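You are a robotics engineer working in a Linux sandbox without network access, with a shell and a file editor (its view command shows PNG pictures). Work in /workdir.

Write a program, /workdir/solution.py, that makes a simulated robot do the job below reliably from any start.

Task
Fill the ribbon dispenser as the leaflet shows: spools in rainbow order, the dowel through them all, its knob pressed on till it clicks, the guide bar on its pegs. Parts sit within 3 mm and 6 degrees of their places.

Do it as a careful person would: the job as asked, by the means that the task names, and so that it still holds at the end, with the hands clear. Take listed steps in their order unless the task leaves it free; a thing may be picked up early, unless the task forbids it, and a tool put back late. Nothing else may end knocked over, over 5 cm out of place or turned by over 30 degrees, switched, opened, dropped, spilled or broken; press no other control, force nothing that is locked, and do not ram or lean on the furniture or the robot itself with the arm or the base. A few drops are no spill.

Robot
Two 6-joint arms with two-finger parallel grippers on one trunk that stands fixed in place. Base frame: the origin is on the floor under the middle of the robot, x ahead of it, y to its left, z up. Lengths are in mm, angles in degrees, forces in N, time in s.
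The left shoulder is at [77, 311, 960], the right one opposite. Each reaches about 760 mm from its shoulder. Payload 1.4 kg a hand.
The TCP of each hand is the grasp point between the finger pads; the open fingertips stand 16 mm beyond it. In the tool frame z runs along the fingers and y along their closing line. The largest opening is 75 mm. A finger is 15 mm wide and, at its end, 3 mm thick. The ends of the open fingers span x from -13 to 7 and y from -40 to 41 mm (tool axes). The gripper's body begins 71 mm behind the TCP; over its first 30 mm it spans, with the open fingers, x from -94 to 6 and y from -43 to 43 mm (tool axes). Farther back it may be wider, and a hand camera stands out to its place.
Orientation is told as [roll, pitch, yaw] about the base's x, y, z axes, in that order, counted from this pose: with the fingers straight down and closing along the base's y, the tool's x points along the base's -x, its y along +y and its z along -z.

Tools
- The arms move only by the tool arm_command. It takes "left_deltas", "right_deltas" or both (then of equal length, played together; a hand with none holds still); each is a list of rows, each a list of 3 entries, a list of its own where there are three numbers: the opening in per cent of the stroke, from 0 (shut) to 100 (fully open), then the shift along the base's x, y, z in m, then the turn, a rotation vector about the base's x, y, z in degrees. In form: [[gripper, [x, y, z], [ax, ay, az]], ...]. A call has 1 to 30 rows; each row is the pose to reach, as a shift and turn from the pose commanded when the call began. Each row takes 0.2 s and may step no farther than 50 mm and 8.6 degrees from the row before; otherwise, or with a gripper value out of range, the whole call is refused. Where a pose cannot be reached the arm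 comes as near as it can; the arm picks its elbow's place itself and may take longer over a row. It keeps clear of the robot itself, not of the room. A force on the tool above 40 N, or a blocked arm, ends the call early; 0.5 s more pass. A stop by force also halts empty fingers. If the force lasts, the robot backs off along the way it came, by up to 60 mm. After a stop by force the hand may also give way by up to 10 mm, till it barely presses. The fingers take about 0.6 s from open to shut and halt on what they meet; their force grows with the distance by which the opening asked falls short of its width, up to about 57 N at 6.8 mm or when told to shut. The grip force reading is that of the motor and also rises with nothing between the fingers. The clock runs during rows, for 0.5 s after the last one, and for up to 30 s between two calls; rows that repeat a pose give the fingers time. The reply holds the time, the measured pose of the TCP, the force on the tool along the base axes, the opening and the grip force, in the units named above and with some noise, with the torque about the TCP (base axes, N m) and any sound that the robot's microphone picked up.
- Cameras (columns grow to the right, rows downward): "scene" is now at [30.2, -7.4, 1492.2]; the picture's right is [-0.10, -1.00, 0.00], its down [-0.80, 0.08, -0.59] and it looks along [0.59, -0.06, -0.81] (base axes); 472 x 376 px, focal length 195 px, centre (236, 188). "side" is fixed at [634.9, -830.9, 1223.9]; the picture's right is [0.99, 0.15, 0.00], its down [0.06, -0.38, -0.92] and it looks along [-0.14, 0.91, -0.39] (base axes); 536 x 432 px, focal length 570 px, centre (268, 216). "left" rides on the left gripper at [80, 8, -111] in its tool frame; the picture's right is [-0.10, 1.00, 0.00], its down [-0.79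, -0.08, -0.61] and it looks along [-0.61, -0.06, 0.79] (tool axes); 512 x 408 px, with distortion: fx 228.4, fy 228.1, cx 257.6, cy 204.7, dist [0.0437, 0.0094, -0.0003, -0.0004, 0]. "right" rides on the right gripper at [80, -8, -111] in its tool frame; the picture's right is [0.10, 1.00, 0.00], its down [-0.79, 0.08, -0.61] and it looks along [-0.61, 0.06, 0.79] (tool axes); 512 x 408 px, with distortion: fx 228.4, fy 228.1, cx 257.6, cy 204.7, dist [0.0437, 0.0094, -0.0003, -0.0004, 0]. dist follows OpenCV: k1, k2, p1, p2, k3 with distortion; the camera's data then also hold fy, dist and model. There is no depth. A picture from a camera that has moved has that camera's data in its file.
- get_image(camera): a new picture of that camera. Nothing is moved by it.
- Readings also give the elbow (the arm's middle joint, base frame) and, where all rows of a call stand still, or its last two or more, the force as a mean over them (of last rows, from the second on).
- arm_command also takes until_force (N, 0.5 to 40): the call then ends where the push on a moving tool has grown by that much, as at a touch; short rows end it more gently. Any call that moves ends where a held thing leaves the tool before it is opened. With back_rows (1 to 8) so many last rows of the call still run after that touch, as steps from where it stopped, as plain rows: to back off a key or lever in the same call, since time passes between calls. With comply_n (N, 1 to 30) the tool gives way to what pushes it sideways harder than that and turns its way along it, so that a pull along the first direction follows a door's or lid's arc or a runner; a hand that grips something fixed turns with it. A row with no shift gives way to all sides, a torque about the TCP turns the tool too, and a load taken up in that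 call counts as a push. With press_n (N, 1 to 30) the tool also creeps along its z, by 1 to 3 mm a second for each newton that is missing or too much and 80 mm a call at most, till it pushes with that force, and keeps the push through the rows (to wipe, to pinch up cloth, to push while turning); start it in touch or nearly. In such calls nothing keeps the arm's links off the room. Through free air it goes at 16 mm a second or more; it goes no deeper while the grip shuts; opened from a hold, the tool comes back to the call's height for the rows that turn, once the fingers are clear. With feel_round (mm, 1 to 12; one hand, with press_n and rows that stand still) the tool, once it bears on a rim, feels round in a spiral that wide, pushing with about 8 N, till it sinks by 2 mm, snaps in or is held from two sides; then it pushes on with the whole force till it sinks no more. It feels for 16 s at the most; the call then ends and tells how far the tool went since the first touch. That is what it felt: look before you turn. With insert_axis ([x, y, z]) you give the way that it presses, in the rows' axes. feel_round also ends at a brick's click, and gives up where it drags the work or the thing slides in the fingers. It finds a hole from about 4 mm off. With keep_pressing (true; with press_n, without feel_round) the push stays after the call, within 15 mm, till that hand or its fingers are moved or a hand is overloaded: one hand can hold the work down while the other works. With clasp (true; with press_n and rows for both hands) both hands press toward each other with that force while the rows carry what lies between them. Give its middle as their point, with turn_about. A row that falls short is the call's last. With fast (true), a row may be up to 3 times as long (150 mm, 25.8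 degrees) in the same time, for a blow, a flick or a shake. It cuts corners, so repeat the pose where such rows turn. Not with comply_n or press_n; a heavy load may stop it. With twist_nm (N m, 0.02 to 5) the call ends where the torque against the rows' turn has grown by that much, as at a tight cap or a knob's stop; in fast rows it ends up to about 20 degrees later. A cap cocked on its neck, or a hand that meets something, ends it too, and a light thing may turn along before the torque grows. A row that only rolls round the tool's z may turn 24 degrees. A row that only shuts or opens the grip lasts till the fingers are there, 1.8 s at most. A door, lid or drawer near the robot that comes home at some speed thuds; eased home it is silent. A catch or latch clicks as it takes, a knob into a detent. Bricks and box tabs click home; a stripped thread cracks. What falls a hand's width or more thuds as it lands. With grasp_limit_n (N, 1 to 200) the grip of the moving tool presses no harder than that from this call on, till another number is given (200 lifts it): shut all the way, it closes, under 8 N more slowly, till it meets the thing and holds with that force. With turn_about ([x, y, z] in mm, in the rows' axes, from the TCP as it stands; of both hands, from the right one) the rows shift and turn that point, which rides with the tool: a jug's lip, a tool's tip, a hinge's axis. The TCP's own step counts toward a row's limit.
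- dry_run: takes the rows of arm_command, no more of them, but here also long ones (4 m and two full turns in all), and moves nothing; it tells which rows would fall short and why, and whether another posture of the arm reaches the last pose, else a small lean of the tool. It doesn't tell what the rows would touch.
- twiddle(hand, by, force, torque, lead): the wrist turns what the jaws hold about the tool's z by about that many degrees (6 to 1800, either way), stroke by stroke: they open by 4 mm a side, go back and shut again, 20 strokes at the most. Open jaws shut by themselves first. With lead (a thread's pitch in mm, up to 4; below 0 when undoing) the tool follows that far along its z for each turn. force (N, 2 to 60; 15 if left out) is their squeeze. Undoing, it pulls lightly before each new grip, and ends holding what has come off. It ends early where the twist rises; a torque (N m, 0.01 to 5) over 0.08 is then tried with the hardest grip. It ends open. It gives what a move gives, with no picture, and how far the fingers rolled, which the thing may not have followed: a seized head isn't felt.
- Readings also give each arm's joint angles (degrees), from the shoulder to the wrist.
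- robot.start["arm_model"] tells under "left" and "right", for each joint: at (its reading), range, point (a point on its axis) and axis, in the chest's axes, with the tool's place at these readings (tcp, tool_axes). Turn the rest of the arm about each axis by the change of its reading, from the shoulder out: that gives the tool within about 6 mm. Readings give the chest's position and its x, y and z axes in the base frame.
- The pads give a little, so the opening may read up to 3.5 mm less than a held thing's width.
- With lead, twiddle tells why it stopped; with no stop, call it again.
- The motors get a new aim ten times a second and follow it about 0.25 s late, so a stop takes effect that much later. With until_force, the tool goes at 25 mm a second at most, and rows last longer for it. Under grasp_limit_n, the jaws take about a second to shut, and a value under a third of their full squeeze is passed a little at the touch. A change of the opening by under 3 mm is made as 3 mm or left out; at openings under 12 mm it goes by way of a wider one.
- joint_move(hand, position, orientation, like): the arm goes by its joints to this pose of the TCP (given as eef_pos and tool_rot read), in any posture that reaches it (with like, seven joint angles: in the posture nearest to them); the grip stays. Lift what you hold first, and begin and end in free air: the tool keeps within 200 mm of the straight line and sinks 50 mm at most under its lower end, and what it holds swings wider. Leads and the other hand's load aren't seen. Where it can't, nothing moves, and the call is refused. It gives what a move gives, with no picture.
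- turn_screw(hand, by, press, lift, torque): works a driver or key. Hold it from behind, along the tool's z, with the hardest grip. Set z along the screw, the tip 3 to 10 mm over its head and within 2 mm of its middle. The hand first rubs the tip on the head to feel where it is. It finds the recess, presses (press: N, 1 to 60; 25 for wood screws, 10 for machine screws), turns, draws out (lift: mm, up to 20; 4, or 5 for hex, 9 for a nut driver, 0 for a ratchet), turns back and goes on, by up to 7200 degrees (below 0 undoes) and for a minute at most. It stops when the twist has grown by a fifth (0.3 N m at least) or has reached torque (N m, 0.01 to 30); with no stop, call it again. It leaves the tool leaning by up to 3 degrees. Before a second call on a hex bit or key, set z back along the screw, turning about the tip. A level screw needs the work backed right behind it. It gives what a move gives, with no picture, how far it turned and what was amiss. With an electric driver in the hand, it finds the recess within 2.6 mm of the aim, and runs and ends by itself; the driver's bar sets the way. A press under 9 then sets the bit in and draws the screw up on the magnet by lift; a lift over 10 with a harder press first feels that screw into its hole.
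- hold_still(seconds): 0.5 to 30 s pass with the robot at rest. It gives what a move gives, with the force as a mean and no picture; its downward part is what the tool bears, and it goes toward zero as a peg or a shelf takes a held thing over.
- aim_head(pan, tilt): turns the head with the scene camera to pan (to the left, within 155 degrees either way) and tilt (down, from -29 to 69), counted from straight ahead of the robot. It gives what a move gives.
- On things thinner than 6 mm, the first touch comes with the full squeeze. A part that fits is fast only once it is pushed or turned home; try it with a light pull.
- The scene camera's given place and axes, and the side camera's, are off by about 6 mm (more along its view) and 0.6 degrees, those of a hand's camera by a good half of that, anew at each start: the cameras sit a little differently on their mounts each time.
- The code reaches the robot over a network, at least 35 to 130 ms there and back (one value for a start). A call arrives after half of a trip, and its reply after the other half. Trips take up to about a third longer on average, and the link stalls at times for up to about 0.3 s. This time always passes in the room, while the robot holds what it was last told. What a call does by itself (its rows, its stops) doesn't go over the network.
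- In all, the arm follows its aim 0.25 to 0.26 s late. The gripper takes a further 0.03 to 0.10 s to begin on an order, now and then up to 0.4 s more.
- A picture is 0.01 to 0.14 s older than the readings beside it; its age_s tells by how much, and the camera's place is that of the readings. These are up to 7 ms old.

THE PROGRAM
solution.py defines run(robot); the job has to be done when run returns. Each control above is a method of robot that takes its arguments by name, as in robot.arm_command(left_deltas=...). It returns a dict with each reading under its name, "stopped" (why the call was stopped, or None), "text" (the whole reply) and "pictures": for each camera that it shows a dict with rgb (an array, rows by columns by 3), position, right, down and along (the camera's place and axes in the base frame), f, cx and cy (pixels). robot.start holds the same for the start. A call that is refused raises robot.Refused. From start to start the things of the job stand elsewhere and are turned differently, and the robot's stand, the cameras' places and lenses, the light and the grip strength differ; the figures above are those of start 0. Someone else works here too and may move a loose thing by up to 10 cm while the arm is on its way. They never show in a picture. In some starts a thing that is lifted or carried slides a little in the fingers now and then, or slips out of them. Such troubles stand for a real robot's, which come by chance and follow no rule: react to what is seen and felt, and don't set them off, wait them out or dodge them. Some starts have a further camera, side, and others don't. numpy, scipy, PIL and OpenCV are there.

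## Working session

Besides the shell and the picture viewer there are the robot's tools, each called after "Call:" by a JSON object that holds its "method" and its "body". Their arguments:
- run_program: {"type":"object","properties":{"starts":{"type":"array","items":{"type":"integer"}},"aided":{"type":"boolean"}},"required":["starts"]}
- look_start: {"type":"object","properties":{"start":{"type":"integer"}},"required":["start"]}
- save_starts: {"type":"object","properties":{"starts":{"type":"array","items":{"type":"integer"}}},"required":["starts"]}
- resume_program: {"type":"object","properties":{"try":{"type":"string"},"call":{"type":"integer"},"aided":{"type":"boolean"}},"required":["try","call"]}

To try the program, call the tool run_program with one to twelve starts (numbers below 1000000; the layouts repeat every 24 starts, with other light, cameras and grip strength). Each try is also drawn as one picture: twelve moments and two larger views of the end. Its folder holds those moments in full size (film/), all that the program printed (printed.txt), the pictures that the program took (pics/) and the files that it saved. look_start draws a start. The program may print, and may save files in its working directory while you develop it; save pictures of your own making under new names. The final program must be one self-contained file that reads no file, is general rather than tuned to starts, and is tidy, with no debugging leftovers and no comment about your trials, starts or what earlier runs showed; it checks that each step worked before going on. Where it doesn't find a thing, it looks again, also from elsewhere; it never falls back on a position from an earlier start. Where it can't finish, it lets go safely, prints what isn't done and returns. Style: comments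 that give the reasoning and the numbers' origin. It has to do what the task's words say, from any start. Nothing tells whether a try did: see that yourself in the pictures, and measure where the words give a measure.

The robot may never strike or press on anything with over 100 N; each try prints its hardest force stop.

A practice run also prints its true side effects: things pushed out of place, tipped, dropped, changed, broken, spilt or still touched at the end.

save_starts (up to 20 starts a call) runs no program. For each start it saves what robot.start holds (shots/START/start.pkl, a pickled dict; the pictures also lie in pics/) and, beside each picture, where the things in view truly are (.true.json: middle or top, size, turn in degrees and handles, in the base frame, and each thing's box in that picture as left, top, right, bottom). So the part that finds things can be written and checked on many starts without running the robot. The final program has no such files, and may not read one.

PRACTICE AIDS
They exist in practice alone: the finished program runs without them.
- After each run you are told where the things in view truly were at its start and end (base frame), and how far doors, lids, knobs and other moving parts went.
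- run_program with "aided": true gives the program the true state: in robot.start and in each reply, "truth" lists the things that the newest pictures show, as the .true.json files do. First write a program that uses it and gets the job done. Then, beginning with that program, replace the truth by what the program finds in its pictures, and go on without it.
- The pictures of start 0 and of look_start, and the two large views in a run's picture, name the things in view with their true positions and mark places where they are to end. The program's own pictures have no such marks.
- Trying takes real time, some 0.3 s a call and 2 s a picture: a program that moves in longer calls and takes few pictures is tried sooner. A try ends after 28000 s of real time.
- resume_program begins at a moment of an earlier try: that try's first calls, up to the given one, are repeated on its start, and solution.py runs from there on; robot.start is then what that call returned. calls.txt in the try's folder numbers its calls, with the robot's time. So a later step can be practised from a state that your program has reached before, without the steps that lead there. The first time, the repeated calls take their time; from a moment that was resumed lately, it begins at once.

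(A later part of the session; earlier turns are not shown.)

Call:
{"method": "run_program", "body": {"starts": [181,182,184,186,187,189,191,194,195,197,199,200]}}

```text
start 181: the program ran to its end; ended at 852 s after 356 calls; force stops 0; side effects: none; picture: runs/033_start181/film.png
truly, at the start (base frame, mm): dispenser cradle middle [540.0, 52.0, 773.0], turned -82.0 degrees; red satin spool middle [537.0, -201.0, 774.0], turned -152.0 degrees; orange satin spool middle [443.0, 295.0, 774.0], turned -172.0 degrees; yellow satin spool middle [458.0, 188.0, 774.0], turned 8.0 degrees; green satin spool middle [512.0, -154.0, 774.0], turned 27.0 degrees; blue satin spool middle [451.0, 242.0, 774.0], turned -172.0 degrees; purple satin spool middle [562.0, -249.0, 774.0], turned 27.0 degrees; spool dowel middle [695.0, -136.0, 759.0], turned -26.0 degrees; guide bar middle [477.0, -27.0, 750.0], turned -93.0 degrees; end knob middle [506.0, 415.0, 750.0], turned 4.0 degrees; spool holder middle [451.0, 242.0, 749.0], turned -82.0 degrees; spool holder middle [537.0, -201.0, 749.0], turned -63.0 degrees; dowel rest middle [697.0, -139.0, 751.0], turned -54.0 degrees
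truly, at the end (base frame, mm): dispenser cradle middle [533.0, 81.0, 773.0], turned -84.0 degrees; red satin spool middle [537.0, 152.0, 777.0], turned 6.0 degrees; orange satin spool middle [540.0, 125.0, 777.0], turned 6.0 degrees; yellow satin spool middle [542.0, 97.0, 777.0], turned 6.0 degrees; green satin spool middle [545.0, 69.0, 777.0], turned 6.0 degrees; blue satin spool middle [549.0, 41.0, 777.0], turned 6.0 degrees; purple satin spool middle [552.0, 13.0, 777.0], turned 6.0 degrees; spool dowel middle [545.0, 78.0, 776.0], turned 6.0 degrees; guide bar middle [498.0, 77.0, 758.0], turned -84.0 degrees; end knob middle [534.0, 184.0, 776.0], turned 6.0 degrees; spool holder middle [449.0, 242.0, 749.0], turned -82.0 degrees; spool holder middle [535.0, -203.0, 749.0], turned -62.0 degrees
dowel: the dowel is stuck 90 mm short
dowel: the dowel is stuck 90 mm short
dowel: the dowel is stuck 38 mm short
The dispenser is filled.

start 182: the program ran to its end; ended at 604 s after 258 calls; force stops 0; side effects: none; picture: runs/033_start182/film.png
truly, at the start (base frame, mm): dispenser cradle middle [511.0, 68.0, 773.0], turned -57.0 degrees; red satin spool middle [469.0, -195.0, 774.0], turned -160.0 degrees; orange satin spool middle [388.0, 360.0, 774.0], turned -166.0 degrees; yellow satin spool middle [414.0, 255.0, 774.0], turned 14.0 degrees; green satin spool middle [450.0, -144.0, 774.0], turned 20.0 degrees; blue satin spool middle [401.0, 308.0, 774.0], turned -166.0 degrees; purple satin spool middle [487.0, -246.0, 774.0], turned 20.0 degrees; spool dowel middle [681.0, -161.0, 759.0], turned -57.0 degrees; guide bar middle [403.0, 31.0, 750.0], turned -50.0 degrees; end knob middle [522.0, 329.0, 750.0], turned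 89.0 degrees; grooved post middle [507.0, -548.0, 814.0], turned -79.0 degrees; spool holder middle [401.0, 308.0, 749.0], turned -76.0 degrees; grooved post middle [558.0, -538.0, 814.0], turned -79.0 degrees; grooved post middle [609.0, -528.0, 814.0], turned -79.0 degrees; post stand middle [583.0, -533.0, 751.0], turned 11.0 degrees; spool holder middle [469.0, -195.0, 749.0], turned -70.0 degrees
truly, at the end (base frame, mm): dispenser cradle middle [513.0, 74.0, 773.0], turned -76.0 degrees; red satin spool middle [507.0, 144.0, 777.0], turned 14.0 degrees; orange satin spool middle [514.0, 118.0, 777.0], turned 14.0 degrees; yellow satin spool middle [521.0, 89.0, 777.0], turned 14.0 degrees; green satin spool middle [527.0, 63.0, 777.0], turned -166.0 degrees; blue satin spool middle [533.0, 36.0, 777.0], turned -166.0 degrees; purple satin spool middle [540.0, 8.0, 777.0], turned 14.0 degrees; spool dowel middle [524.0, 72.0, 776.0], turned -166.0 degrees; guide bar middle [478.0, 65.0, 758.0], turned -76.0 degrees; end knob middle [499.0, 176.0, 776.0], turned -166.0 degrees; spool holder middle [400.0, 307.0, 749.0], turned -76.0 degrees; spool holder middle [466.0, -196.0, 749.0], turned -71.0 degrees; grooved post middle [507.0, -548.0, 814.0], turned -79.0 degrees; grooved post middle [558.0, -538.0, 814.0], turned -79.0 degrees
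The dispenser is filled.

start 184: the program ran to its end; ended at 826 s after 341 calls; force stops 0; side effects: none; picture: runs/033_start184/film.png
truly, at the start (base frame, mm): dispenser cradle middle [376.0, 406.0, 773.0], turned -20.0 degrees; red satin spool middle [512.0, 224.0, 774.0], turned -95.0 degrees; orange satin spool middle [48.0, 519.0, 774.0], turned -102.0 degrees; yellow satin spool middle [153.0, 497.0, 774.0], turned 78.0 degrees; green satin spool middle [458.0, 229.0, 774.0], turned 84.0 degrees; blue satin spool middle [101.0, 508.0, 774.0], turned -102.0 degrees; purple satin spool middle [566.0, 219.0, 774.0], turned 84.0 degrees; spool dowel middle [651.0, 386.0, 759.0], turned 19.0 degrees; guide bar middle [298.0, 366.0, 750.0], turned -28.0 degrees; end knob middle [211.0, 550.0, 750.0], turned 97.0 degrees; spool holder middle [101.0, 508.0, 749.0], turned -12.0 degrees; spool holder middle [512.0, 224.0, 749.0], turned -6.0 degrees; ribbon dispenser leaflet middle [528.0, 661.0, 873.0], turned -33.0 degrees
truly, at the end (base frame, mm): dispenser cradle middle [365.0, 394.0, 773.0], turned -26.0 degrees; red satin spool middle [306.0, 435.0, 777.0], turned 64.0 degrees; orange satin spool middle [331.0, 423.0, 777.0], turned 64.0 degrees; yellow satin spool middle [357.0, 411.0, 777.0], turned 64.0 degrees; green satin spool middle [382.0, 398.0, 777.0], turned 64.0 degrees; blue satin spool middle [407.0, 387.0, 777.0], turned 64.0 degrees; purple satin spool middle [433.0, 374.0, 777.0], turned -116.0 degrees; spool dowel middle [374.0, 402.0, 776.0], turned 64.0 degrees; guide bar middle [350.0, 362.0, 758.0], turned -26.0 degrees; end knob middle [277.0, 448.0, 776.0], turned -116.0 degrees; spool holder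 middle [100.0, 505.0, 749.0], turned -12.0 degrees; spool holder middle [512.0, 224.0, 749.0], turned -6.0 degrees
The dispenser is filled.

start 186: the program ran to its end; ended at 708 s after 316 calls; force stops 0; side effects: none; picture: runs/033_start186/film.png
truly, at the start (base frame, mm): dispenser cradle middle [427.0, 458.0, 773.0], turned -26.0 degrees; red satin spool middle [618.0, 260.0, 774.0], turned -135.0 degrees; orange satin spool middle [109.0, 551.0, 774.0], turned -90.0 degrees; yellow satin spool middle [217.0, 551.0, 774.0], turned 90.0 degrees; green satin spool middle [580.0, 299.0, 774.0], turned 44.0 degrees; blue satin spool middle [163.0, 551.0, 774.0], turned -90.0 degrees; purple satin spool middle [655.0, 221.0, 774.0], turned 44.0 degrees; spool dowel middle [669.0, 423.0, 759.0], turned -7.0 degrees; guide bar middle [261.0, 438.0, 750.0], turned -7.0 degrees; end knob middle [327.0, 576.0, 750.0], turned -27.0 degrees; spool holder middle [163.0, 551.0, 749.0], turned 0.0 degrees
truly, at the end (base frame, mm): dispenser cradle middle [424.0, 442.0, 773.0], turned -36.0 degrees; red satin spool middle [374.0, 493.0, 777.0], turned -126.0 degrees; orange satin spool middle [396.0, 477.0, 777.0], turned 54.0 degrees; yellow satin spool middle [419.0, 460.0, 777.0], turned -126.0 degrees; green satin spool middle [441.0, 444.0, 777.0], turned -126.0 degrees; blue satin spool middle [464.0, 427.0, 777.0], turned 54.0 degrees; purple satin spool middle [487.0, 410.0, 777.0], turned -126.0 degrees; spool dowel middle [434.0, 449.0, 776.0], turned -126.0 degrees; guide bar middle [403.0, 414.0, 758.0], turned -36.0 degrees; spool holder middle [163.0, 548.0, 749.0], turned 0.0 degrees
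The dispenser is filled.

start 187: the program ran to its end; ended at 645 s after 284 calls; force stops 0; side effects: none; picture: runs/033_start187/film.png
truly, at the start (base frame, mm): dispenser cradle middle [530.0, 143.0, 773.0], turned -89.0 degrees; red satin spool middle [521.0, -109.0, 774.0], turned -143.0 degrees; orange satin spool middle [408.0, 441.0, 774.0], turned 173.0 degrees; yellow satin spool middle [395.0, 334.0, 774.0], turned -7.0 degrees; green satin spool middle [489.0, -66.0, 774.0], turned 37.0 degrees; blue satin spool middle [401.0, 388.0, 774.0], turned 173.0 degrees; purple satin spool middle [554.0, -152.0, 774.0], turned 37.0 degrees; spool dowel middle [686.0, -9.0, 759.0], turned -36.0 degrees; guide bar middle [430.0, 150.0, 750.0], turned -89.0 degrees; end knob middle [351.0, 275.0, 750.0], turned 176.0 degrees; spool holder middle [401.0, 388.0, 749.0], turned -97.0 degrees; grooved post middle [542.0, -442.0, 814.0], turned -79.0 degrees; grooved post middle [593.0, -432.0, 814.0], turned -79.0 degrees; grooved post middle [644.0, -422.0, 814.0], turned -79.0 degrees; post stand middle [619.0, -427.0, 751.0], turned 11.0 degrees; crown frame middle [603.0, -567.0, 749.0], turned -74.0 degrees
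truly, at the end (base frame, mm): dispenser cradle middle [522.0, 153.0, 773.0], turned -80.0 degrees; red satin spool middle [521.0, 224.0, 777.0], turned 10.0 degrees; orange satin spool middle [526.0, 197.0, 777.0], turned -170.0 degrees; yellow satin spool middle [531.0, 170.0, 777.0], turned 10.0 degrees; green satin spool middle [536.0, 141.0, 777.0], turned 11.0 degrees; blue satin spool middle [540.0, 113.0, 777.0], turned 10.0 degrees; purple satin spool middle [545.0, 85.0, 777.0], turned 10.0 degrees; spool dowel middle [534.0, 151.0, 776.0], turned 10.0 degrees; guide bar middle [487.0, 147.0, 758.0], turned -80.0 degrees; end knob middle [516.0, 256.0, 776.0], turned -171.0 degrees; spool holder middle [398.0, 388.0, 749.0], turned -97.0 degrees; grooved post middle [542.0, -442.0, 814.0], turned -79.0 degrees; grooved post middle [593.0, -432.0, 814.0], turned -79.0 degrees
The dispenser is filled.

start 189: the program ran to its end; ended at 684 s after 278 calls; force stops 0; side effects: none; picture: runs/033_start189/film.png
truly, at the start (base frame, mm): dispenser cradle middle [537.0, 79.0, 773.0], turned -89.0 degrees; red satin spool middle [535.0, -169.0, 774.0], turned -159.0 degrees; orange satin spool middle [497.0, 387.0, 774.0], turned 157.0 degrees; yellow satin spool middle [456.0, 287.0, 774.0], turned -23.0 degrees; green satin spool middle [515.0, -119.0, 774.0], turned 21.0 degrees; blue satin spool middle [477.0, 337.0, 774.0], turned 157.0 degrees; purple satin spool middle [554.0, -220.0, 774.0], turned 21.0 degrees; spool dowel middle [685.0, -111.0, 759.0], turned -40.0 degrees; guide bar middle [475.0, 46.0, 750.0], turned -83.0 degrees; end knob middle [505.0, 228.0, 750.0], turned -55.0 degrees; spool holder middle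 [535.0, -169.0, 749.0], turned -69.0 degrees; spool holder middle [477.0, 337.0, 749.0], turned -113.0 degrees; dowel rest middle [687.0, -114.0, 751.0], turned -67.0 degrees
truly, at the end (base frame, mm): dispenser cradle middle [493.0, 201.0, 773.0], turned -85.0 degrees; red satin spool middle [510.0, 131.0, 777.0], turned -176.0 degrees; orange satin spool middle [501.0, 244.0, 777.0], turned 5.0 degrees; yellow satin spool middle [503.0, 217.0, 777.0], turned 5.0 degrees; green satin spool middle [505.0, 189.0, 777.0], turned -175.0 degrees; blue satin spool middle [508.0, 159.0, 777.0], turned 5.0 degrees; purple satin spool middle [464.0, 353.0, 775.0], turned -44.0 degrees; spool dowel middle [685.0, -111.0, 759.0], turned -40.0 degrees; guide bar middle [463.0, 46.0, 750.0], turned -76.0 degrees; end knob middle [485.0, 303.0, 750.0], turned -75.0 degrees; spool holder middle [473.0, 368.0, 749.0], turned -125.0 degrees; spool holder middle [534.0, -170.0, 749.0], turned -69.0 degrees
red: the cradle was not seen where it was expected
red: the cradle was not seen where it was expected
purple: the right hand was held up 27 mm short
purple: the right hand was held up 26 mm short
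purple: the left hand was held up 27 mm short
purple: the left hand was held up 25 mm short
purple: the left hand was held up 27 mm short
purple: the left hand was held up 25 mm short
purple: the left hand was held up 27 mm short
purple: the left hand was held up 30 mm short
purple: given up
Not done: purple, dowel, knob, bar

start 191: the program ran to its end; ended at 775 s after 318 calls; force stops 0; side effects: none; picture: runs/033_start191/film.png
truly, at the start (base frame, mm): dispenser cradle middle [389.0, 375.0, 773.0], turned -43.0 degrees; red satin spool middle [585.0, 184.0, 774.0], turned -145.0 degrees; orange satin spool middle [145.0, 527.0, 774.0], turned -125.0 degrees; yellow satin spool middle [233.0, 465.0, 774.0], turned 55.0 degrees; green satin spool middle [554.0, 229.0, 774.0], turned 35.0 degrees; blue satin spool middle [189.0, 496.0, 774.0], turned -125.0 degrees; purple satin spool middle [616.0, 140.0, 774.0], turned 35.0 degrees; spool dowel middle [700.0, 370.0, 759.0], turned -6.0 degrees; guide bar middle [372.0, 292.0, 750.0], turned -49.0 degrees; end knob middle [317.0, 600.0, 750.0], turned -39.0 degrees; spool holder middle [189.0, 496.0, 749.0], turned -35.0 degrees; ribbon dispenser leaflet middle [593.0, 660.0, 873.0], turned -32.0 degrees; spool holder middle [585.0, 184.0, 749.0], turned -55.0 degrees; dowel rest middle [703.0, 368.0, 751.0], turned -33.0 degrees
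truly, at the end (base frame, mm): dispenser cradle middle [361.0, 358.0, 773.0], turned -62.0 degrees; red satin spool middle [338.0, 427.0, 777.0], turned -152.0 degrees; orange satin spool middle [351.0, 401.0, 777.0], turned -152.0 degrees; yellow satin spool middle [364.0, 376.0, 777.0], turned 27.0 degrees; green satin spool middle [378.0, 351.0, 777.0], turned -152.0 degrees; blue satin spool middle [390.0, 327.0, 777.0], turned 30.0 degrees; purple satin spool middle [403.0, 301.0, 777.0], turned -152.0 degrees; spool dowel middle [373.0, 360.0, 776.0], turned 28.0 degrees; guide bar middle [330.0, 342.0, 758.0], turned -62.0 degrees; end knob middle [323.0, 455.0, 776.0], turned 28.0 degrees; spool holder middle [186.0, 492.0, 749.0], turned -34.0 degrees
dowel: the dowel is stuck 49 mm short
The dispenser is filled.

start 194: the program ran to its end; ended at 738 s after 310 calls; force stops 0; side effects: none; picture: runs/033_start194/film.png
truly, at the start (base frame, mm): dispenser cradle middle [368.0, 359.0, 773.0], turned -30.0 degrees; red satin spool middle [569.0, 200.0, 774.0], turned -146.0 degrees; orange satin spool middle [62.0, 558.0, 774.0], turned -150.0 degrees; yellow satin spool middle [116.0, 464.0, 774.0], turned 30.0 degrees; green satin spool middle [539.0, 245.0, 774.0], turned 34.0 degrees; blue satin spool middle [89.0, 511.0, 774.0], turned -151.0 degrees; purple satin spool middle [599.0, 155.0, 774.0], turned 34.0 degrees; spool dowel middle [588.0, 383.0, 759.0], turned -10.0 degrees; guide bar middle [398.0, 243.0, 750.0], turned -43.0 degrees; end knob middle [125.0, 681.0, 750.0], turned -164.0 degrees; spool holder middle [89.0, 511.0, 749.0], turned -60.0 degrees; spool holder middle [569.0, 200.0, 749.0],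 turned -56.0 degrees; ribbon dispenser leaflet middle [477.0, 670.0, 873.0], turned -34.0 degrees
truly, at the end (base frame, mm): dispenser cradle middle [360.0, 367.0, 773.0], turned -42.0 degrees; red satin spool middle [314.0, 422.0, 777.0], turned -132.0 degrees; orange satin spool middle [335.0, 403.0, 777.0], turned -131.0 degrees; yellow satin spool middle [356.0, 385.0, 777.0], turned -132.0 degrees; green satin spool middle [377.0, 366.0, 777.0], turned -132.0 degrees; blue satin spool middle [398.0, 347.0, 777.0], turned 48.0 degrees; purple satin spool middle [419.0, 328.0, 777.0], turned -132.0 degrees; spool dowel middle [370.0, 372.0, 776.0], turned -132.0 degrees; guide bar middle [336.0, 340.0, 758.0], turned 139.0 degrees; end knob middle [290.0, 443.0, 776.0], turned -132.0 degrees; spool holder middle [86.0, 509.0, 749.0], turned -61.0 degrees
dowel: the dowel lies otherwise than planned
The dispenser is filled.

start 195: the program ran to its end; ended at 618 s after 276 calls; force stops 0; side effects: none; picture: runs/033_start195/film.png
truly, at the start (base frame, mm): dispenser cradle middle [538.0, 92.0, 773.0], turned -73.0 degrees; red satin spool middle [529.0, -188.0, 774.0], turned -170.0 degrees; orange satin spool middle [448.0, 347.0, 774.0], turned -172.0 degrees; yellow satin spool middle [463.0, 240.0, 774.0], turned 8.0 degrees; green satin spool middle [520.0, -135.0, 774.0], turned 9.0 degrees; blue satin spool middle [455.0, 293.0, 774.0], turned -172.0 degrees; purple satin spool middle [538.0, -241.0, 774.0], turned 9.0 degrees; spool dowel middle [723.0, -181.0, 759.0], turned -40.0 degrees; guide bar middle [471.0, 69.0, 750.0], turned -84.0 degrees; end knob middle [726.0, 312.0, 750.0], turned -67.0 degrees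; spool holder middle [455.0, 293.0, 749.0], turned -82.0 degrees; spool holder middle [529.0, -188.0, 749.0], turned -81.0 degrees
truly, at the end (base frame, mm): dispenser cradle middle [540.0, 105.0, 773.0], turned -83.0 degrees; red satin spool middle [542.0, 176.0, 777.0], turned 7.0 degrees; orange satin spool middle [546.0, 149.0, 777.0], turned 7.0 degrees; yellow satin spool middle [550.0, 120.0, 777.0], turned 7.0 degrees; green satin spool middle [553.0, 92.0, 777.0], turned -173.0 degrees; blue satin spool middle [556.0, 65.0, 777.0], turned 7.0 degrees; purple satin spool middle [560.0, 36.0, 777.0], turned 7.0 degrees; spool dowel middle [552.0, 102.0, 776.0], turned 7.0 degrees; guide bar middle [505.0, 100.0, 758.0], turned -83.0 degrees; end knob middle [539.0, 208.0, 776.0], turned 7.0 degrees; spool holder middle [452.0, 293.0, 749.0], turned -83.0 degrees; spool holder middle [528.0, -189.0, 749.0], turned -81.0 degrees
The dispenser is filled.

start 197: the program ran to its end; ended at 594 s after 257 calls; force stops 0; side effects: none; picture: runs/033_start197/film.png
truly, at the start (base frame, mm): dispenser cradle middle [520.0, 144.0, 773.0], turned -63.0 degrees; red satin spool middle [515.0, -164.0, 774.0], turned -143.0 degrees; orange satin spool middle [425.0, 395.0, 774.0], turned -178.0 degrees; yellow satin spool middle [429.0, 287.0, 774.0], turned 2.0 degrees; green satin spool middle [483.0, -121.0, 774.0], turned 37.0 degrees; blue satin spool middle [427.0, 341.0, 774.0], turned -178.0 degrees; purple satin spool middle [548.0, -207.0, 774.0], turned 37.0 degrees; spool dowel middle [660.0, -67.0, 759.0], turned -41.0 degrees; guide bar middle [426.0, 100.0, 750.0], turned -58.0 degrees; end knob middle [542.0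, 295.0, 750.0], turned -139.0 degrees; spool holder middle [427.0, 341.0, 749.0], turned -88.0 degrees; grooved post middle [542.0, -513.0, 814.0], turned -79.0 degrees; grooved post middle [593.0, -503.0, 814.0], turned -79.0 degrees; grooved post middle [644.0, -493.0, 814.0], turned -79.0 degrees; post stand middle [619.0, -498.0, 751.0], turned 11.0 degrees; spool holder middle [515.0, -164.0, 749.0], turned -53.0 degrees
truly, at the end (base frame, mm): dispenser cradle middle [522.0, 152.0, 773.0], turned -72.0 degrees; red satin spool middle [512.0, 222.0, 777.0], turned 18.0 degrees; orange satin spool middle [520.0, 196.0, 777.0], turned 18.0 degrees; yellow satin spool middle [529.0, 168.0, 777.0], turned 18.0 degrees; green satin spool middle [537.0, 143.0, 777.0], turned -162.0 degrees; blue satin spool middle [546.0, 115.0, 777.0], turned 18.0 degrees; purple satin spool middle [555.0, 88.0, 777.0], turned 18.0 degrees; spool dowel middle [534.0, 152.0, 776.0], turned -162.0 degrees; guide bar middle [489.0, 141.0, 758.0], turned -72.0 degrees; end knob middle [501.0, 254.0, 776.0], turned 18.0 degrees; spool holder middle [426.0, 341.0, 749.0], turned -88.0 degrees; grooved post middle [542.0, -513.0, 814.0], turned -79.0 degrees; spool holder middle [515.0, -165.0, 749.0], turned -53.0 degrees
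The dispenser is filled.

start 199: the program ran to its end; ended at 704 s after 290 calls; force stops 0; side effects: none; picture: runs/033_start199/film.png
truly, at the start (base frame, mm): dispenser cradle middle [438.0, 340.0, 773.0], turned -58.0 degrees; red satin spool middle [616.0, 135.0, 774.0], turned -129.0 degrees; orange satin spool middle [199.0, 496.0, 774.0], turned -137.0 degrees; yellow satin spool middle [272.0, 416.0, 774.0], turned 43.0 degrees; green satin spool middle [575.0, 169.0, 774.0], turned 51.0 degrees; blue satin spool middle [236.0, 456.0, 774.0], turned -137.0 degrees; purple satin spool middle [658.0, 101.0, 774.0], turned 51.0 degrees; spool dowel middle [697.0, 327.0, 759.0], turned 2.0 degrees; guide bar middle [351.0, 249.0, 750.0], turned -36.0 degrees; end knob middle [282.0, 570.0, 750.0], turned 147.0 degrees; spool holder middle [236.0, 456.0, 749.0], turned -47.0 degrees; ribbon dispenser leaflet middle [609.0, 607.0, 873.0], turned -34.0 degrees
truly, at the end (base frame, mm): dispenser cradle middle [423.0, 360.0, 773.0], turned -60.0 degrees; red satin spool middle [397.0, 427.0, 777.0], turned 30.0 degrees; orange satin spool middle [410.0, 403.0, 777.0], turned -150.0 degrees; yellow satin spool middle [425.0, 378.0, 777.0], turned -150.0 degrees; green satin spool middle [439.0, 353.0, 777.0], turned -150.0 degrees; blue satin spool middle [453.0, 330.0, 777.0], turned -150.0 degrees; purple satin spool middle [467.0, 305.0, 777.0], turned -150.0 degrees; spool dowel middle [434.0, 362.0, 776.0], turned 30.0 degrees; guide bar middle [392.0, 342.0, 758.0], turned -60.0 degrees; end knob middle [380.0, 455.0, 776.0], turned -150.0 degrees; spool holder middle [234.0, 455.0, 749.0], turned -48.0 degrees
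dowel: the dowel is stuck 33 mm short
The dispenser is filled.

start 200: the program ran to its end; ended at 671 s after 281 calls; force stops 0; side effects: none; picture: runs/033_start200/film.png
truly, at the start (base frame, mm): dispenser cradle middle [569.0, 48.0, 773.0], turned -86.0 degrees; red satin spool middle [529.0, -179.0, 774.0], turned 173.0 degrees; orange satin spool middle [431.0, 263.0, 774.0], turned -140.0 degrees; yellow satin spool middle [500.0, 180.0, 774.0], turned 40.0 degrees; green satin spool middle [536.0, -125.0, 774.0], turned -7.0 degrees; blue satin spool middle [465.0, 221.0, 774.0], turned -140.0 degrees; purple satin spool middle [522.0, -232.0, 774.0], turned -7.0 degrees; spool dowel middle [745.0, -130.0, 759.0], turned -44.0 degrees; guide bar middle [470.0, 65.0, 750.0], turned -58.0 degrees; end knob middle [374.0, 178.0, 750.0], turned -99.0 degrees; grooved post middle [577.0, -548.0, 814.0], turned -79.0 degrees; spool holder middle [465.0, 221.0, 749.0], turned -50.0 degrees; grooved post middle [629.0, -538.0, 814.0], turned -79.0 degrees; spool holder middle [529.0, -179.0, 749.0], turned -97.0 degrees; grooved post middle [680.0, -528.0, 814.0], turned -79.0 degrees; post stand middle [654.0, -533.0, 751.0], turned 11.0 degrees
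truly, at the end (base frame, mm): dispenser cradle middle [568.0, 59.0, 773.0], turned -86.0 degrees; red satin spool middle [575.0, 129.0, 777.0], turned 4.0 degrees; orange satin spool middle [577.0, 101.0, 777.0], turned 4.0 degrees; yellow satin spool middle [579.0, 74.0, 777.0], turned 4.0 degrees; green satin spool middle [580.0, 45.0, 777.0], turned 4.0 degrees; blue satin spool middle [582.0, 17.0, 777.0], turned 4.0 degrees; purple satin spool middle [585.0, -11.0, 777.0], turned 4.0 degrees; spool dowel middle [580.0, 56.0, 776.0], turned 4.0 degrees; guide bar middle [533.0, 56.0, 758.0], turned -86.0 degrees; end knob middle [572.0, 162.0, 776.0], turned 4.0 degrees; spool holder middle [465.0, 221.0, 749.0], turned -50.0 degrees; spool holder middle [527.0, -178.0, 749.0], turned -97.0 degrees
The dispenser is filled.
```

```bash
cd /workdir && cmp solution.py old/solution_033.py && ls runs/033_start189/film runs/033_start186/film && ls runs/033_start189/pics | grep png | head -50 | tr '\n' ' '; echo; head -60 runs/033_start189/calls.txt | awk '{printf "%s:%s:%s  ", $1,$2,substr($4,1,3)} END{print ""}'; ls runs/033_start186/pics | grep png | tail -8 | tr '\n' ' '
```

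```text
runs/033_start186/film:
00_0s.png
01_35s.png
02_64s.png
03_97s.png
04_127s.png
05_159s.png
06_210s.png
07_267s.png
08_336s.png
09_463s.png
10_579s.png
11_708s.png

runs/033_start189/film:
00_0s.png
01_40s.png
02_68s.png
03_97s.png
04_132s.png
05_173s.png
06_220s.png
07_277s.png
08_347s.png
09_443s.png
10_558s.png
11_684s.png
000_left.png 000_right.png 000_scene.png 000_side.png 003_left.png 006_left.png 010_left.png 013_right.png 016_right.png 021_right.png 024_right.png 033_right.png 037_right.png 041_right.png 045_right.png 046_right.png 052_right.png 058_right.png 063_right.png 066_right.png 073_right.png 075_right.png 081_right.png 086_left.png 088_left.png 096_left.png 099_left.png 105_left.png 109_left.png 111_left.png 118_left.png 120_left.png 126_left.png 129_left.png 131_left.png 136_left.png 139_left.png 144_left.png 148_left.png 151_left.png 153_left.png 161_left.png 164_left.png 169_left.png 174_right.png 176_right.png 185_right.png 193_right.png 199_right.png 203_right.png 
1:16.4:arm  2:16.5:get  3:22.4:arm  4:22.5:get  5:29.2:arm  6:30.8:arm  7:30.9:get  8:39.8:arm  9:39.9:get  10:45.9:arm  11:46.0:get  12:54.3:arm  13:57.4:arm  14:59.1:arm  15:59.2:get  16:61.5:arm  17:61.6:get  18:63.7:arm  19:65.3:arm  20:67.5:arm  21:71.8:arm  22:75.5:arm  23:77.2:arm  24:77.3:get  25:83.4:arm  26:85.0:arm  27:85.1:get  28:89.2:arm  29:90.8:arm  30:91.0:get  31:96.6:arm  32:98.2:arm  33:98.4:get  34:100.0:get  35:110.1:arm  36:113.7:arm  37:115.9:arm  38:116.0:get  39:118.3:arm  40:120.2:arm  41:121.2:arm  42:123.6:arm  43:123.8:get  44:131.9:arm  45:135.6:arm  46:137.0:arm  47:137.2:get  48:140.7:arm  49:140.8:get  50:144.2:arm  51:145.8:arm  52:147.9:arm  53:150.8:arm  54:152.4:arm  55:152.5:get  56:156.2:arm  57:156.3:get  58:159.8:arm  59:161.6:arm  60:162.8:arm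  
337_left.png 342_left.png 344_left.png 347_right.png 349_left.png 353_left.png 354_right.png 358_left.png 
```

View /workdir/runs/033_start189/film.png

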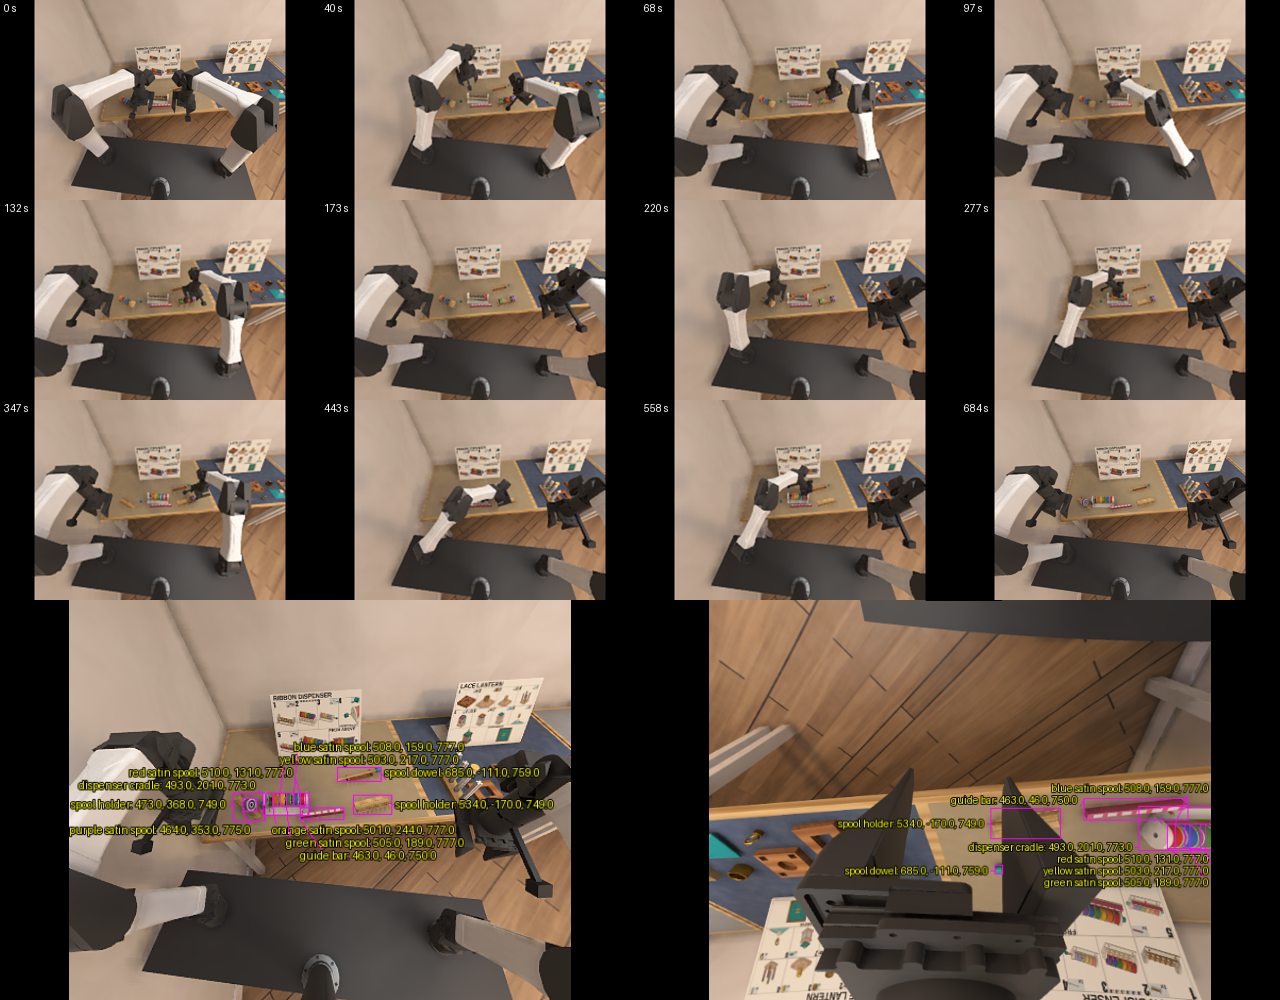

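View /workdir/runs/033_start186/film.png

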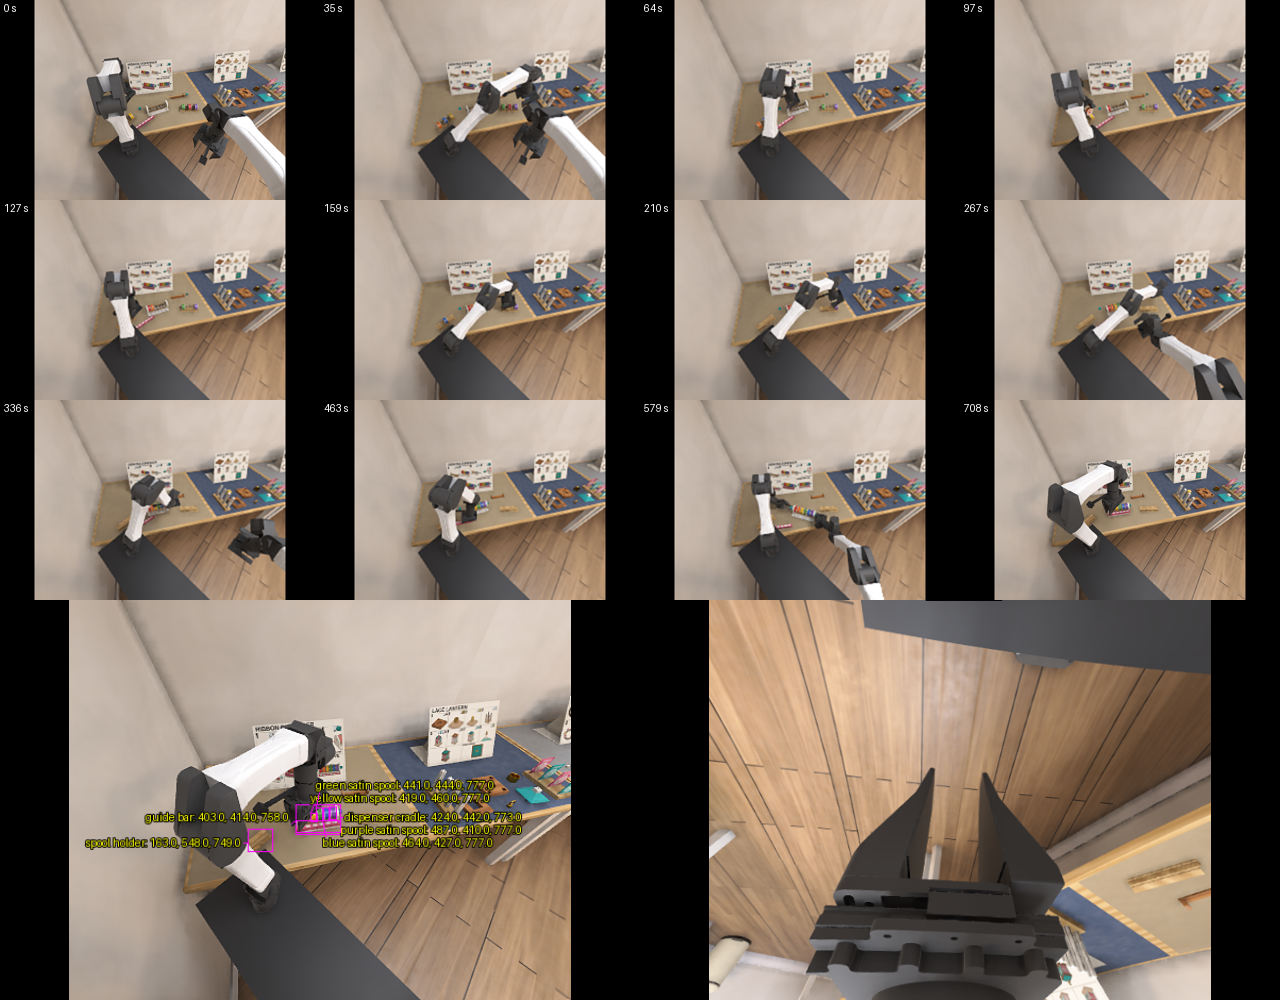

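```bash
cd /workdir && python3 - <<'E'
import cv2,numpy as np,glob
fs=[glob.glob(f'runs/033_start189/pics/{t}_*.png')[0] for t in '016 033 037 041 045 046 052 058 073 075 081 096'.split()]+[glob.glob(f'runs/033_start186/pics/{t}_*.png')[0] for t in '347 353 354 358'.split()]
ims=[]
for f in fs:
    im=cv2.imread(f); im=cv2.resize(im,(400,319),interpolation=cv2.INTER_AREA); cv2.putText(im,f.split('start')[1].replace('/pics/',' '),(4,16),0,0.5,(0,255,255),1); ims.append(im)
cv2.imwrite('pics/g.png',np.vstack([np.hstack(ims[i:i+4]) for i in range(0,16,4)]))
E
sed -n 188,470p s/d_world.py
```

```text
    # Learning from a picture.

    def linearise(self, place):
        """A pose that is given as a function of the state, and how the state moves it along its own axes."""
        places = place(self.x + np.vstack([np.zeros_like(self.x), 1e-4 * np.eye(len(self.x))]))
        return places[0], twist_of(inv(places[0]) @ places[1:]).T / 1e-4

    def doubt(self, place):
        """The covariance of the position of such a pose."""
        J = self.linearise(place)[1][:3]
        return J @ self.P @ J.T

    def pin(self, place, within):
        """Learns that such a pose lies at the origin, to within so many mm along each axis."""
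        now, J = self.linearise(place)
        J = now[:3, :3] @ J[:3]
        gain = self.P @ J.T @ np.linalg.inv(J @ self.P @ J.T + np.diag(np.square(within)))
        kept = np.eye(len(self.x)) - gain @ J
        self.x, self.P = self.x - gain @ now[:3, 3], kept @ self.P @ kept.T + gain * np.square(within) @ gain.T

    def in_camera(self, hand, name):
        return self.linearise(lambda x: inv(self.camera(hand, x)) @ self.pose(name, x))

    def learn(self, hand, name, sighting):
        """The iterated Kalman update. Returns the new state and covariance, and the surprise (chi square)."""
        before, place = self.x, sighting.place
        # However many edges agree, the model and the lens are only good to this much.
        far, size = norm(place[:3, 3]), np.ptp(SHAPES[name].corners, axis=0).max() if name in SHAPES else 75
        floor, ray = spread(0.1 + 0.0005 * far, (5 + 0.03 * far) / size), np.r_[unit(inv(place)[:3, 3]), 0, 0, 0]
        floor = floor + np.outer(ray, ray) * (0.2 * far / size) ** 2
        capped = np.linalg.inv(np.eye(6) + sighting.information @ floor)
        information, pull = capped @ sighting.information, capped @ sighting.pull
        for _ in range(4):
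            now, J = self.in_camera(hand, name)
            off = twist_of(inv(place) @ now) + J @ (before - self.x)
            gain = np.linalg.inv(np.eye(6) + information @ J @ self.P @ J.T)
            force = pull + information @ off
            change = self.P @ J.T @ gain @ force
            settled, self.x = np.abs(before - change - self.x).max() < 0.05, before - change
            if settled:
                break
        surprise = force @ np.linalg.solve(information + 1e-3 * np.eye(6), gain @ force)
        covariance = self.P - self.P @ J.T @ gain @ information @ J @ self.P
        after, self.x = self.x, before
        return after, (covariance + covariance.T) / 2, surprise

    def fit(self, picture, place, prior, points, targets, normals, width, biases):
        """Moves a pose, within its prior (mean, covariance), till its edge points lie on their targets.
        Each column of `biases` is an error that the edges may share, in pixels."""
        mean, stiffness = prior[0], np.linalg.inv(prior[1] + 1e-6 * np.eye(6))
        for last in (False, False, False, True):
            offs = [((picture.project(apply(place, points + step)) - targets) * normals).sum(1)
                    for step in (0, *0.01 * np.eye(3))]
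            slope = (np.transpose(offs[1:]) - offs[0][:, None]) / 0.01
            rows = np.c_[slope, np.radians(np.cross(points, slope))]
            weight = 1 / (1 + (offs[0] / width) ** 2) / 0.4 ** 2  # an edge is found to 0.4 pixels
            shared = biases.T * weight
            explained = (shared @ rows).T @ np.linalg.solve(shared @ biases + np.eye(len(shared)), shared)
            weighted = rows.T * weight - explained
            information, pull = weighted @ rows, weighted @ offs[0]
            if last:
                return place, information, pull, offs[0]
            force = pull + stiffness @ twist_of(inv(mean) @ place)
            place = place @ twist(-np.linalg.solve(information + stiffness, force))

    def scene_as_if(self, hand, name, place):
        """The camera's pose and the scene, with the state bent as little as puts the part at that place."""
        before = self.x
        self.x = self.learn(hand, name, Sighting(place, 1e4 * np.eye(6), np.zeros(6), 0, 0))[0]
        camera, scene = self.camera(hand), self.scene()
        self.x = before
        scene[name] = (SHAPES[name], camera @ place)
        return camera, scene

    def probes(self, picture, name, camera, scene):
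        """The part's edge points that the picture should show between two different paints: the points,
        their directions, the two paints, and for a silhouette the side on which the part ends."""
        place = inv(camera) @ scene[name][1]
        points, directions = SHAPES[name].outline(inv(place)[:3, 3])
        uv, normal = picture.across(apply(place, points), directions @ place[:3, :3].T)
        # Edges on the table are left out: the shadow there makes a part look larger.
        keep = np.flatnonzero(picture.sees(apply(place, points)) & (apply(scene[name][1], points)[:, 2] > TABLE_Z + 2))
        keep = keep[np.unique(np.c_[uv[keep] // 2, np.abs(normal[keep, 0]) > 0.7], axis=0, return_index=True)[1]]
        points, directions, uv, normal = points[keep], directions[keep], uv[keep], normal[keep]
        if not len(keep):
            return points, directions, keep, keep, keep
        rays = picture.rays(np.vstack([uv + pixels * normal for pixels in (-1.6, -0.4, 0.4, 1.6)])) @ camera[:3, :3].T
        depth, paint, owner = (values.reshape(4, -1) for values in cast(camera[:3, 3], rays, scene))
        steps = norm(np.diff(CHROMA[paint], axis=0))
        keep = (steps[[0, 2]].max(0) < 0.35 * steps[1]) & (paint != PAINT['black']).all(0)
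        keep &= (depth[1:3].min(0) > norm(apply(place, points)) - 4) & (owner[1:3] == name).any(0)
        falls_away = np.trunc(np.clip((depth[2] - depth[1]) / 4, -1, 1))
        outward = np.where(owner[1] != owner[2], np.where(owner[1] == name, 1, -1), falls_away)
        return points[keep], directions[keep], paint[1, keep], paint[2, keep], outward[keep]

    def sight(self, picture, name, place, prior):
        """Fits the part's edges, starting from a place that is right to a few pixels."""
        for reach in (4, 2):
            camera, scene = self.scene_as_if(picture.hand, name, place)
            points, directions, before, after, outward = self.probes(picture, name, camera, scene)
            if len(points) < 10:
                return Sighting(place, np.zeros((6, 6)), np.zeros(6), 0, len(points))
            # A strong colour bleeds into a weak one and a bright part into its ground, by some 0.2 pixels;
            # and the part may be 0.1 mm stouter or slimmer than its model.
            biases = np.c_[0.2 * np.sign(norm(CHROMA[before]) - norm(CHROMA[after])), 0.15 * outward,
                           0.1 * outward * picture.matrix[0, 0] / apply(place, points)[:, 2]]
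            for reach in (reach, reach - 0.5):
                uv, normal = picture.across(apply(place, points), directions @ place[:3, :3].T)
                offset, found = picture.paint_edges(uv, normal, before, after, reach)
                targets = uv + offset[:, None] * normal
                place, information, pull, offs = self.fit(
                    picture, place, prior, points[found], targets[found], normal[found], reach / 3, biases[found])
        return Sighting(place, information, pull, (np.abs(offs) < 0.9).sum() / len(points), len(points))

    def match_colours(self, picture, name, place, covariance, scene, rounds=(400, 150, 150, 100)):
        """Draws places from a prior, ever nearer to those where the part's colours and the mat around it
        fit the picture. Returns the best place and its misfit."""
        camera = scene[name][1] @ inv(place)
        box = picture.project(apply(place, SHAPES[name].corners))
        pitch = max(1.0, np.sqrt(np.prod(np.minimum(np.ptp(box, axis=0), 300) + 12) / 2000))
        uv = picture.grid(pitch, box.min(0) - 6, box.max(0) + 6)
        if uv.size < 50:
            return place, 1
        rays = picture.rays(uv)
        things = {key: entry for key, entry in scene.items() if key not in SIDE}
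        depth, paint, owner = cast(camera[:3, 3], rays @ camera[:3, :3].T, things)
        own = np.isin(owner, [key for key in scene if name in (key, self.carrier(key))])
        brush = np.ones((2 * int(4 / pitch) + 3,) * 2)
        near = cv2.dilate(own.reshape(uv.shape[:2]).astype(np.uint8), brush).ravel() > 0
        if own.sum() < 10:
            return place, 1
        depth = np.where(own, depth, np.median(depth[own]))
        # The lens blurs neighbouring paints into each other, so there the colour is less certain.
        crisp = CHROMA[paint].reshape(*uv.shape[:2], 2)
        mixed, squares = (cv2.GaussianBlur(values, (0, 0), max(1.1 / pitch, 0.5)).reshape(-1, 2)
                          for values in (crisp, crisp ** 2))
        room = 0.4 * np.sqrt(np.abs(squares - mixed ** 2).sum(1))
        groups = [own & (paint == p) for p in np.unique(paint[own])] + [near & ~own]
        groups = [np.flatnonzero(group) for group in groups if group.sum() > 3]
        picked = np.concatenate([self.random.choice(group, int(np.clip(250 * len(group) / near.sum(), 10, 70)))
                                 for group in groups])
        points = apply(inv(place), rays[picked] * depth[picked, None])
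        root, best, width = np.linalg.cholesky(covariance + 1e-6 * np.eye(6)), np.zeros((1, 6)), 1.2
        for count in rounds:
            parents = best[self.random.integers(len(best), size=count)]
            draws = np.vstack([best, parents + width * self.random.normal(size=(count, 6))])
            pixels = picture.project(apply(place @ twist(draws @ root.T), points))
            misfit = picture.misfit(pixels, mixed[picked], room[picked]).mean(1)
            order = np.argsort(misfit + 0.002 * norm(draws) ** 2)
            best, width = draws[order[:6]], width / 2.7
        return place @ twist(root @ best[0]), misfit[order[0]]

    def expected(self, hand, name):
        """The part's place in the camera's frame and its covariance, with room for a nudge."""
        place, J = self.in_camera(hand, name)
        return place, J @ self.P @ J.T + spread(0.5, 60 / np.ptp(SHAPES[name].corners, axis=0).max())

    def accept(self, hand, name, sighting):
        x, P, surprise = self.learn(hand, name, sighting)
        if surprise > 25:
            self.nudge(name, 3, 3)
            x, P, surprise = self.learn(hand, name, sighting)
        self.x, self.P = x, P

    def follow(self, picture, name):
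        """Looks for a part about where it should be."""
        place, covariance = prior = self.expected(picture.hand, name)
        corners = SHAPES[name].corners
        if picture.sees(apply(place, corners)).sum() < 3 or norm(place[:3, 3]) > 750:
            return Sighting(place, None, None, 0, 0)
        draws = twist(self.random.multivariate_normal(np.zeros(6), covariance, 20))
        scatter = picture.project(apply(place @ draws, corners)) - picture.project(apply(place, corners))
        if np.median(norm(scatter)) > 2.5:
            place = self.match_colours(picture, name, place, covariance, self.scene())[0]
        return self.sight(picture, name, place, prior)

    def fork(self):
        world = copy.copy(self)
        for field in ('x', 'P', 'q', 'opening', 'parts', 'beds', 'bedded', 'misses'):
            setattr(world, field, getattr(self, field).copy())
        return world

    def follow_further(self, picture, name, poor, by=0):
        """The part fits poorly where it should be. Has it been pushed, has it slid in the fingers, or is it
        so far further along its length than that fit has it?"""
        world, (carrier, place), at = self.fork(), self.parts[name], self.at[name]
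        if by:
            fitted = twist(self.learn(picture.hand, name, poor)[0][at])
            world.parts[name] = carrier, place @ fitted @ shift(by * X) @ inv(twist(self.x[at]))
        world.nudge(name, *((3, 2) if by else (6, 8)))
        sighting, least = world.follow(picture, name), 0.6 * poor.count if by else fewest(name)
        if sighting.count < least or sighting.share <= max(poor.share + 0.12, 0.5):
            return poor
        self.P, self.parts = world.P, world.parts
        self.add_doubt(name, spread(by * X, 0))  # the arm's errors may as well be to blame
        return sighting

    def suppose(self, name, lie, T):
        """A copy of the world in which the part lies in that way, near T or anywhere else on the table."""
        world = self.fork()
        mm, degrees = LIES[kind(name)][lie][2:4]
        world.put(name, 'table', T, along(T, spread([150, 150, mm], [degrees, degrees, 30])))
        if lie == 0 and name in BEDS and name not in self.beds:
            world.bedded.add(name)
        return world

    def clues(self, picture, name, others):
        """What the patches of a part's paint tell: a ray, the part's point that lies about on it, to how many mm,
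        and a heading to count from. A cradle is also known by its spools, and the bar by either end."""
        camera, spools = self.camera(picture.hand), [key for key in RAINBOW if self.carrier(key) == name]
        for mark in dict.fromkeys([name] * (len(spools) < 3) + spools[:1] + spools[-1:]):
            (paint, least, most), point = MARKS[mark], 0 * X if mark == name else HOMES[mark][:3, 3]
            for patch in picture.patches(paint):
                sights = picture.rays(patch)
                rays = sights @ camera[:3, :3].T
                far = (TABLE_Z + 15 - camera[2, 3]) / np.minimum(rays[:, 2], -1e-3)
                ray, area = unit(rays.mean(0)), (far ** 2 * sights[:, 2] ** 3).sum() / picture.matrix[0, 0] ** 2
                if not (0 < far.mean() < 650 and ray[2] < -0.35 and least < area < most):
                    continue
                _, seen, owner = cast(camera[:3, 3], rays[::len(rays) // 10], others)
                if ((seen == PAINT[paint]) & (owner != 'knob')).mean() > 0.4:  # it is some other part
                    continue
                if name != 'bar':
                    yield ray, point, {'cradle': 25, 'spool': 9}.get(kind(mark), 3), 0
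                    continue
                spots = rays * far[:, None]
                axis = np.linalg.eigh(np.cov(spots.T))[1][:, -1]
                lengthwise = (spots - spots.mean(0)) @ axis
                for middle in (lengthwise.min() + 95, lengthwise.max() - 95):
                    yield unit(spots.mean(0) + middle * axis), point, 6, np.degrees(np.arctan2(axis[1], axis[0]))

    def guesses(self, picture, name, lies):
        """The part laid on each clue in each way: misfit, lie, pose, place in the camera's frame, covariance."""
        camera, own = self.camera(picture.hand), [name, *([name + ' bed'] if name in self.bedded else [])]
        others = {key: entry for key, entry in self.scene().items() if key not in own and self.carrier(key) != name}
        for (ray, point, mm, ahead), lie in itertools.product(self.clues(picture, name, others), lies):
            rotation, height, _, _, headings, degrees = LIES[kind(name)][lie]
            where = camera[:3, 3] + ray * (TABLE_Z + max(height + point[2], 10) - camera[2, 3]) / ray[2]
            poses = turns(Z, ahead + np.array(headings)) @ turn(rotation, -point * [1, 1, 0])
            poses = moved(poses, [*where[:2], TABLE_Z + height])
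            world = self.suppose(name, lie, poses[0])
            near = {key: entry for key, entry in others.items() if norm(entry[1][:3, 3] - where) < 90 and key != 'knob'}
            group = {key: (shape, inv(poses[0]) @ T) for key, (shape, T) in world.scene().items() if key not in others}
            known = np.linalg.inv(along(inv(poses[0]), world.expected(picture.hand, name)[1]))
            for T in poses:
                # What the clue tells: the point is about on the ray, and the heading about the one tried.
                aside = (np.eye(3) - np.outer(ray, ray)) @ lever(T[:3, :3] @ point) / mm
                doubt = along(T, np.linalg.inv(known + aside.T @ aside + spread(0, Z / degrees)))
                scene = {**near, **{key: (shape, T @ place) for key, (shape, place) in group.items()}}
                place, misfit = self.match_colours(picture, name, inv(camera) @ T, doubt, scene, (80, 40))
                yield misfit + 0.03 * lie, lie, T, place, doubt

    def discover(self, picture, name, lies):
        """Looks for a part anywhere on the table. The more edges bear a guess out, the less its colours have to."""
        best, score = None, 0
        for misfit, lie, T, place, doubt in sorted(self.guesses(picture, name, lies), key=lambda guess: guess[0])[:4]:
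            if misfit > 0.6:
                break
            self.glimpses.setdefault(name, T[:3, 3])
            world = self.suppose(name, lie, T)
            for share in (0.5, 0.1):
                scene = world.scene_as_if(picture.hand, name, place)[1]
                place, misfit = self.match_colours(picture, name, place, share * doubt, scene, (150, 100, 80))
            sighting = world.sight(picture, name, place, world.expected(picture.hand, name))
            enough = sighting.count >= {'knob': 14, 'spool': 25}.get(kind(name), 50) and sighting.share > 0.6
            # Without its shaft the dowel looks like the knob.
            enough &= name != 'dowel' or bool(picture.sees(apply(sighting.place, [-100 * X, -60 * X])).any())
            credit = 0.6 * max(sighting.share - 0.75, 0) * (sighting.count >= 50)
            plausible = misfit < np.interp(sighting.count, (50, 200), (0.33, 0.47)) + credit
            if enough and plausible and sighting.share - misfit > score:
                best, score = (world, sighting), sighting.share - misfit
        if best:
            self.become(best[0])
            del self.glimpses[name]
            self.accept(picture.hand, name, best[1])
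            # From afar the dowel's head passes for the knob.
            if name == 'dowel' and self.knows('knob') and norm(self.between('dowel', 'knob')[:3, 3]) < 20:
                del self.parts['knob']
        return bool(best)

    def try_knob(self, picture, lie):
        """A copy of the world in which the knob lies so, and how well that fits. Its hole shows as a spot
        that is half as bright as the face around it."""
```

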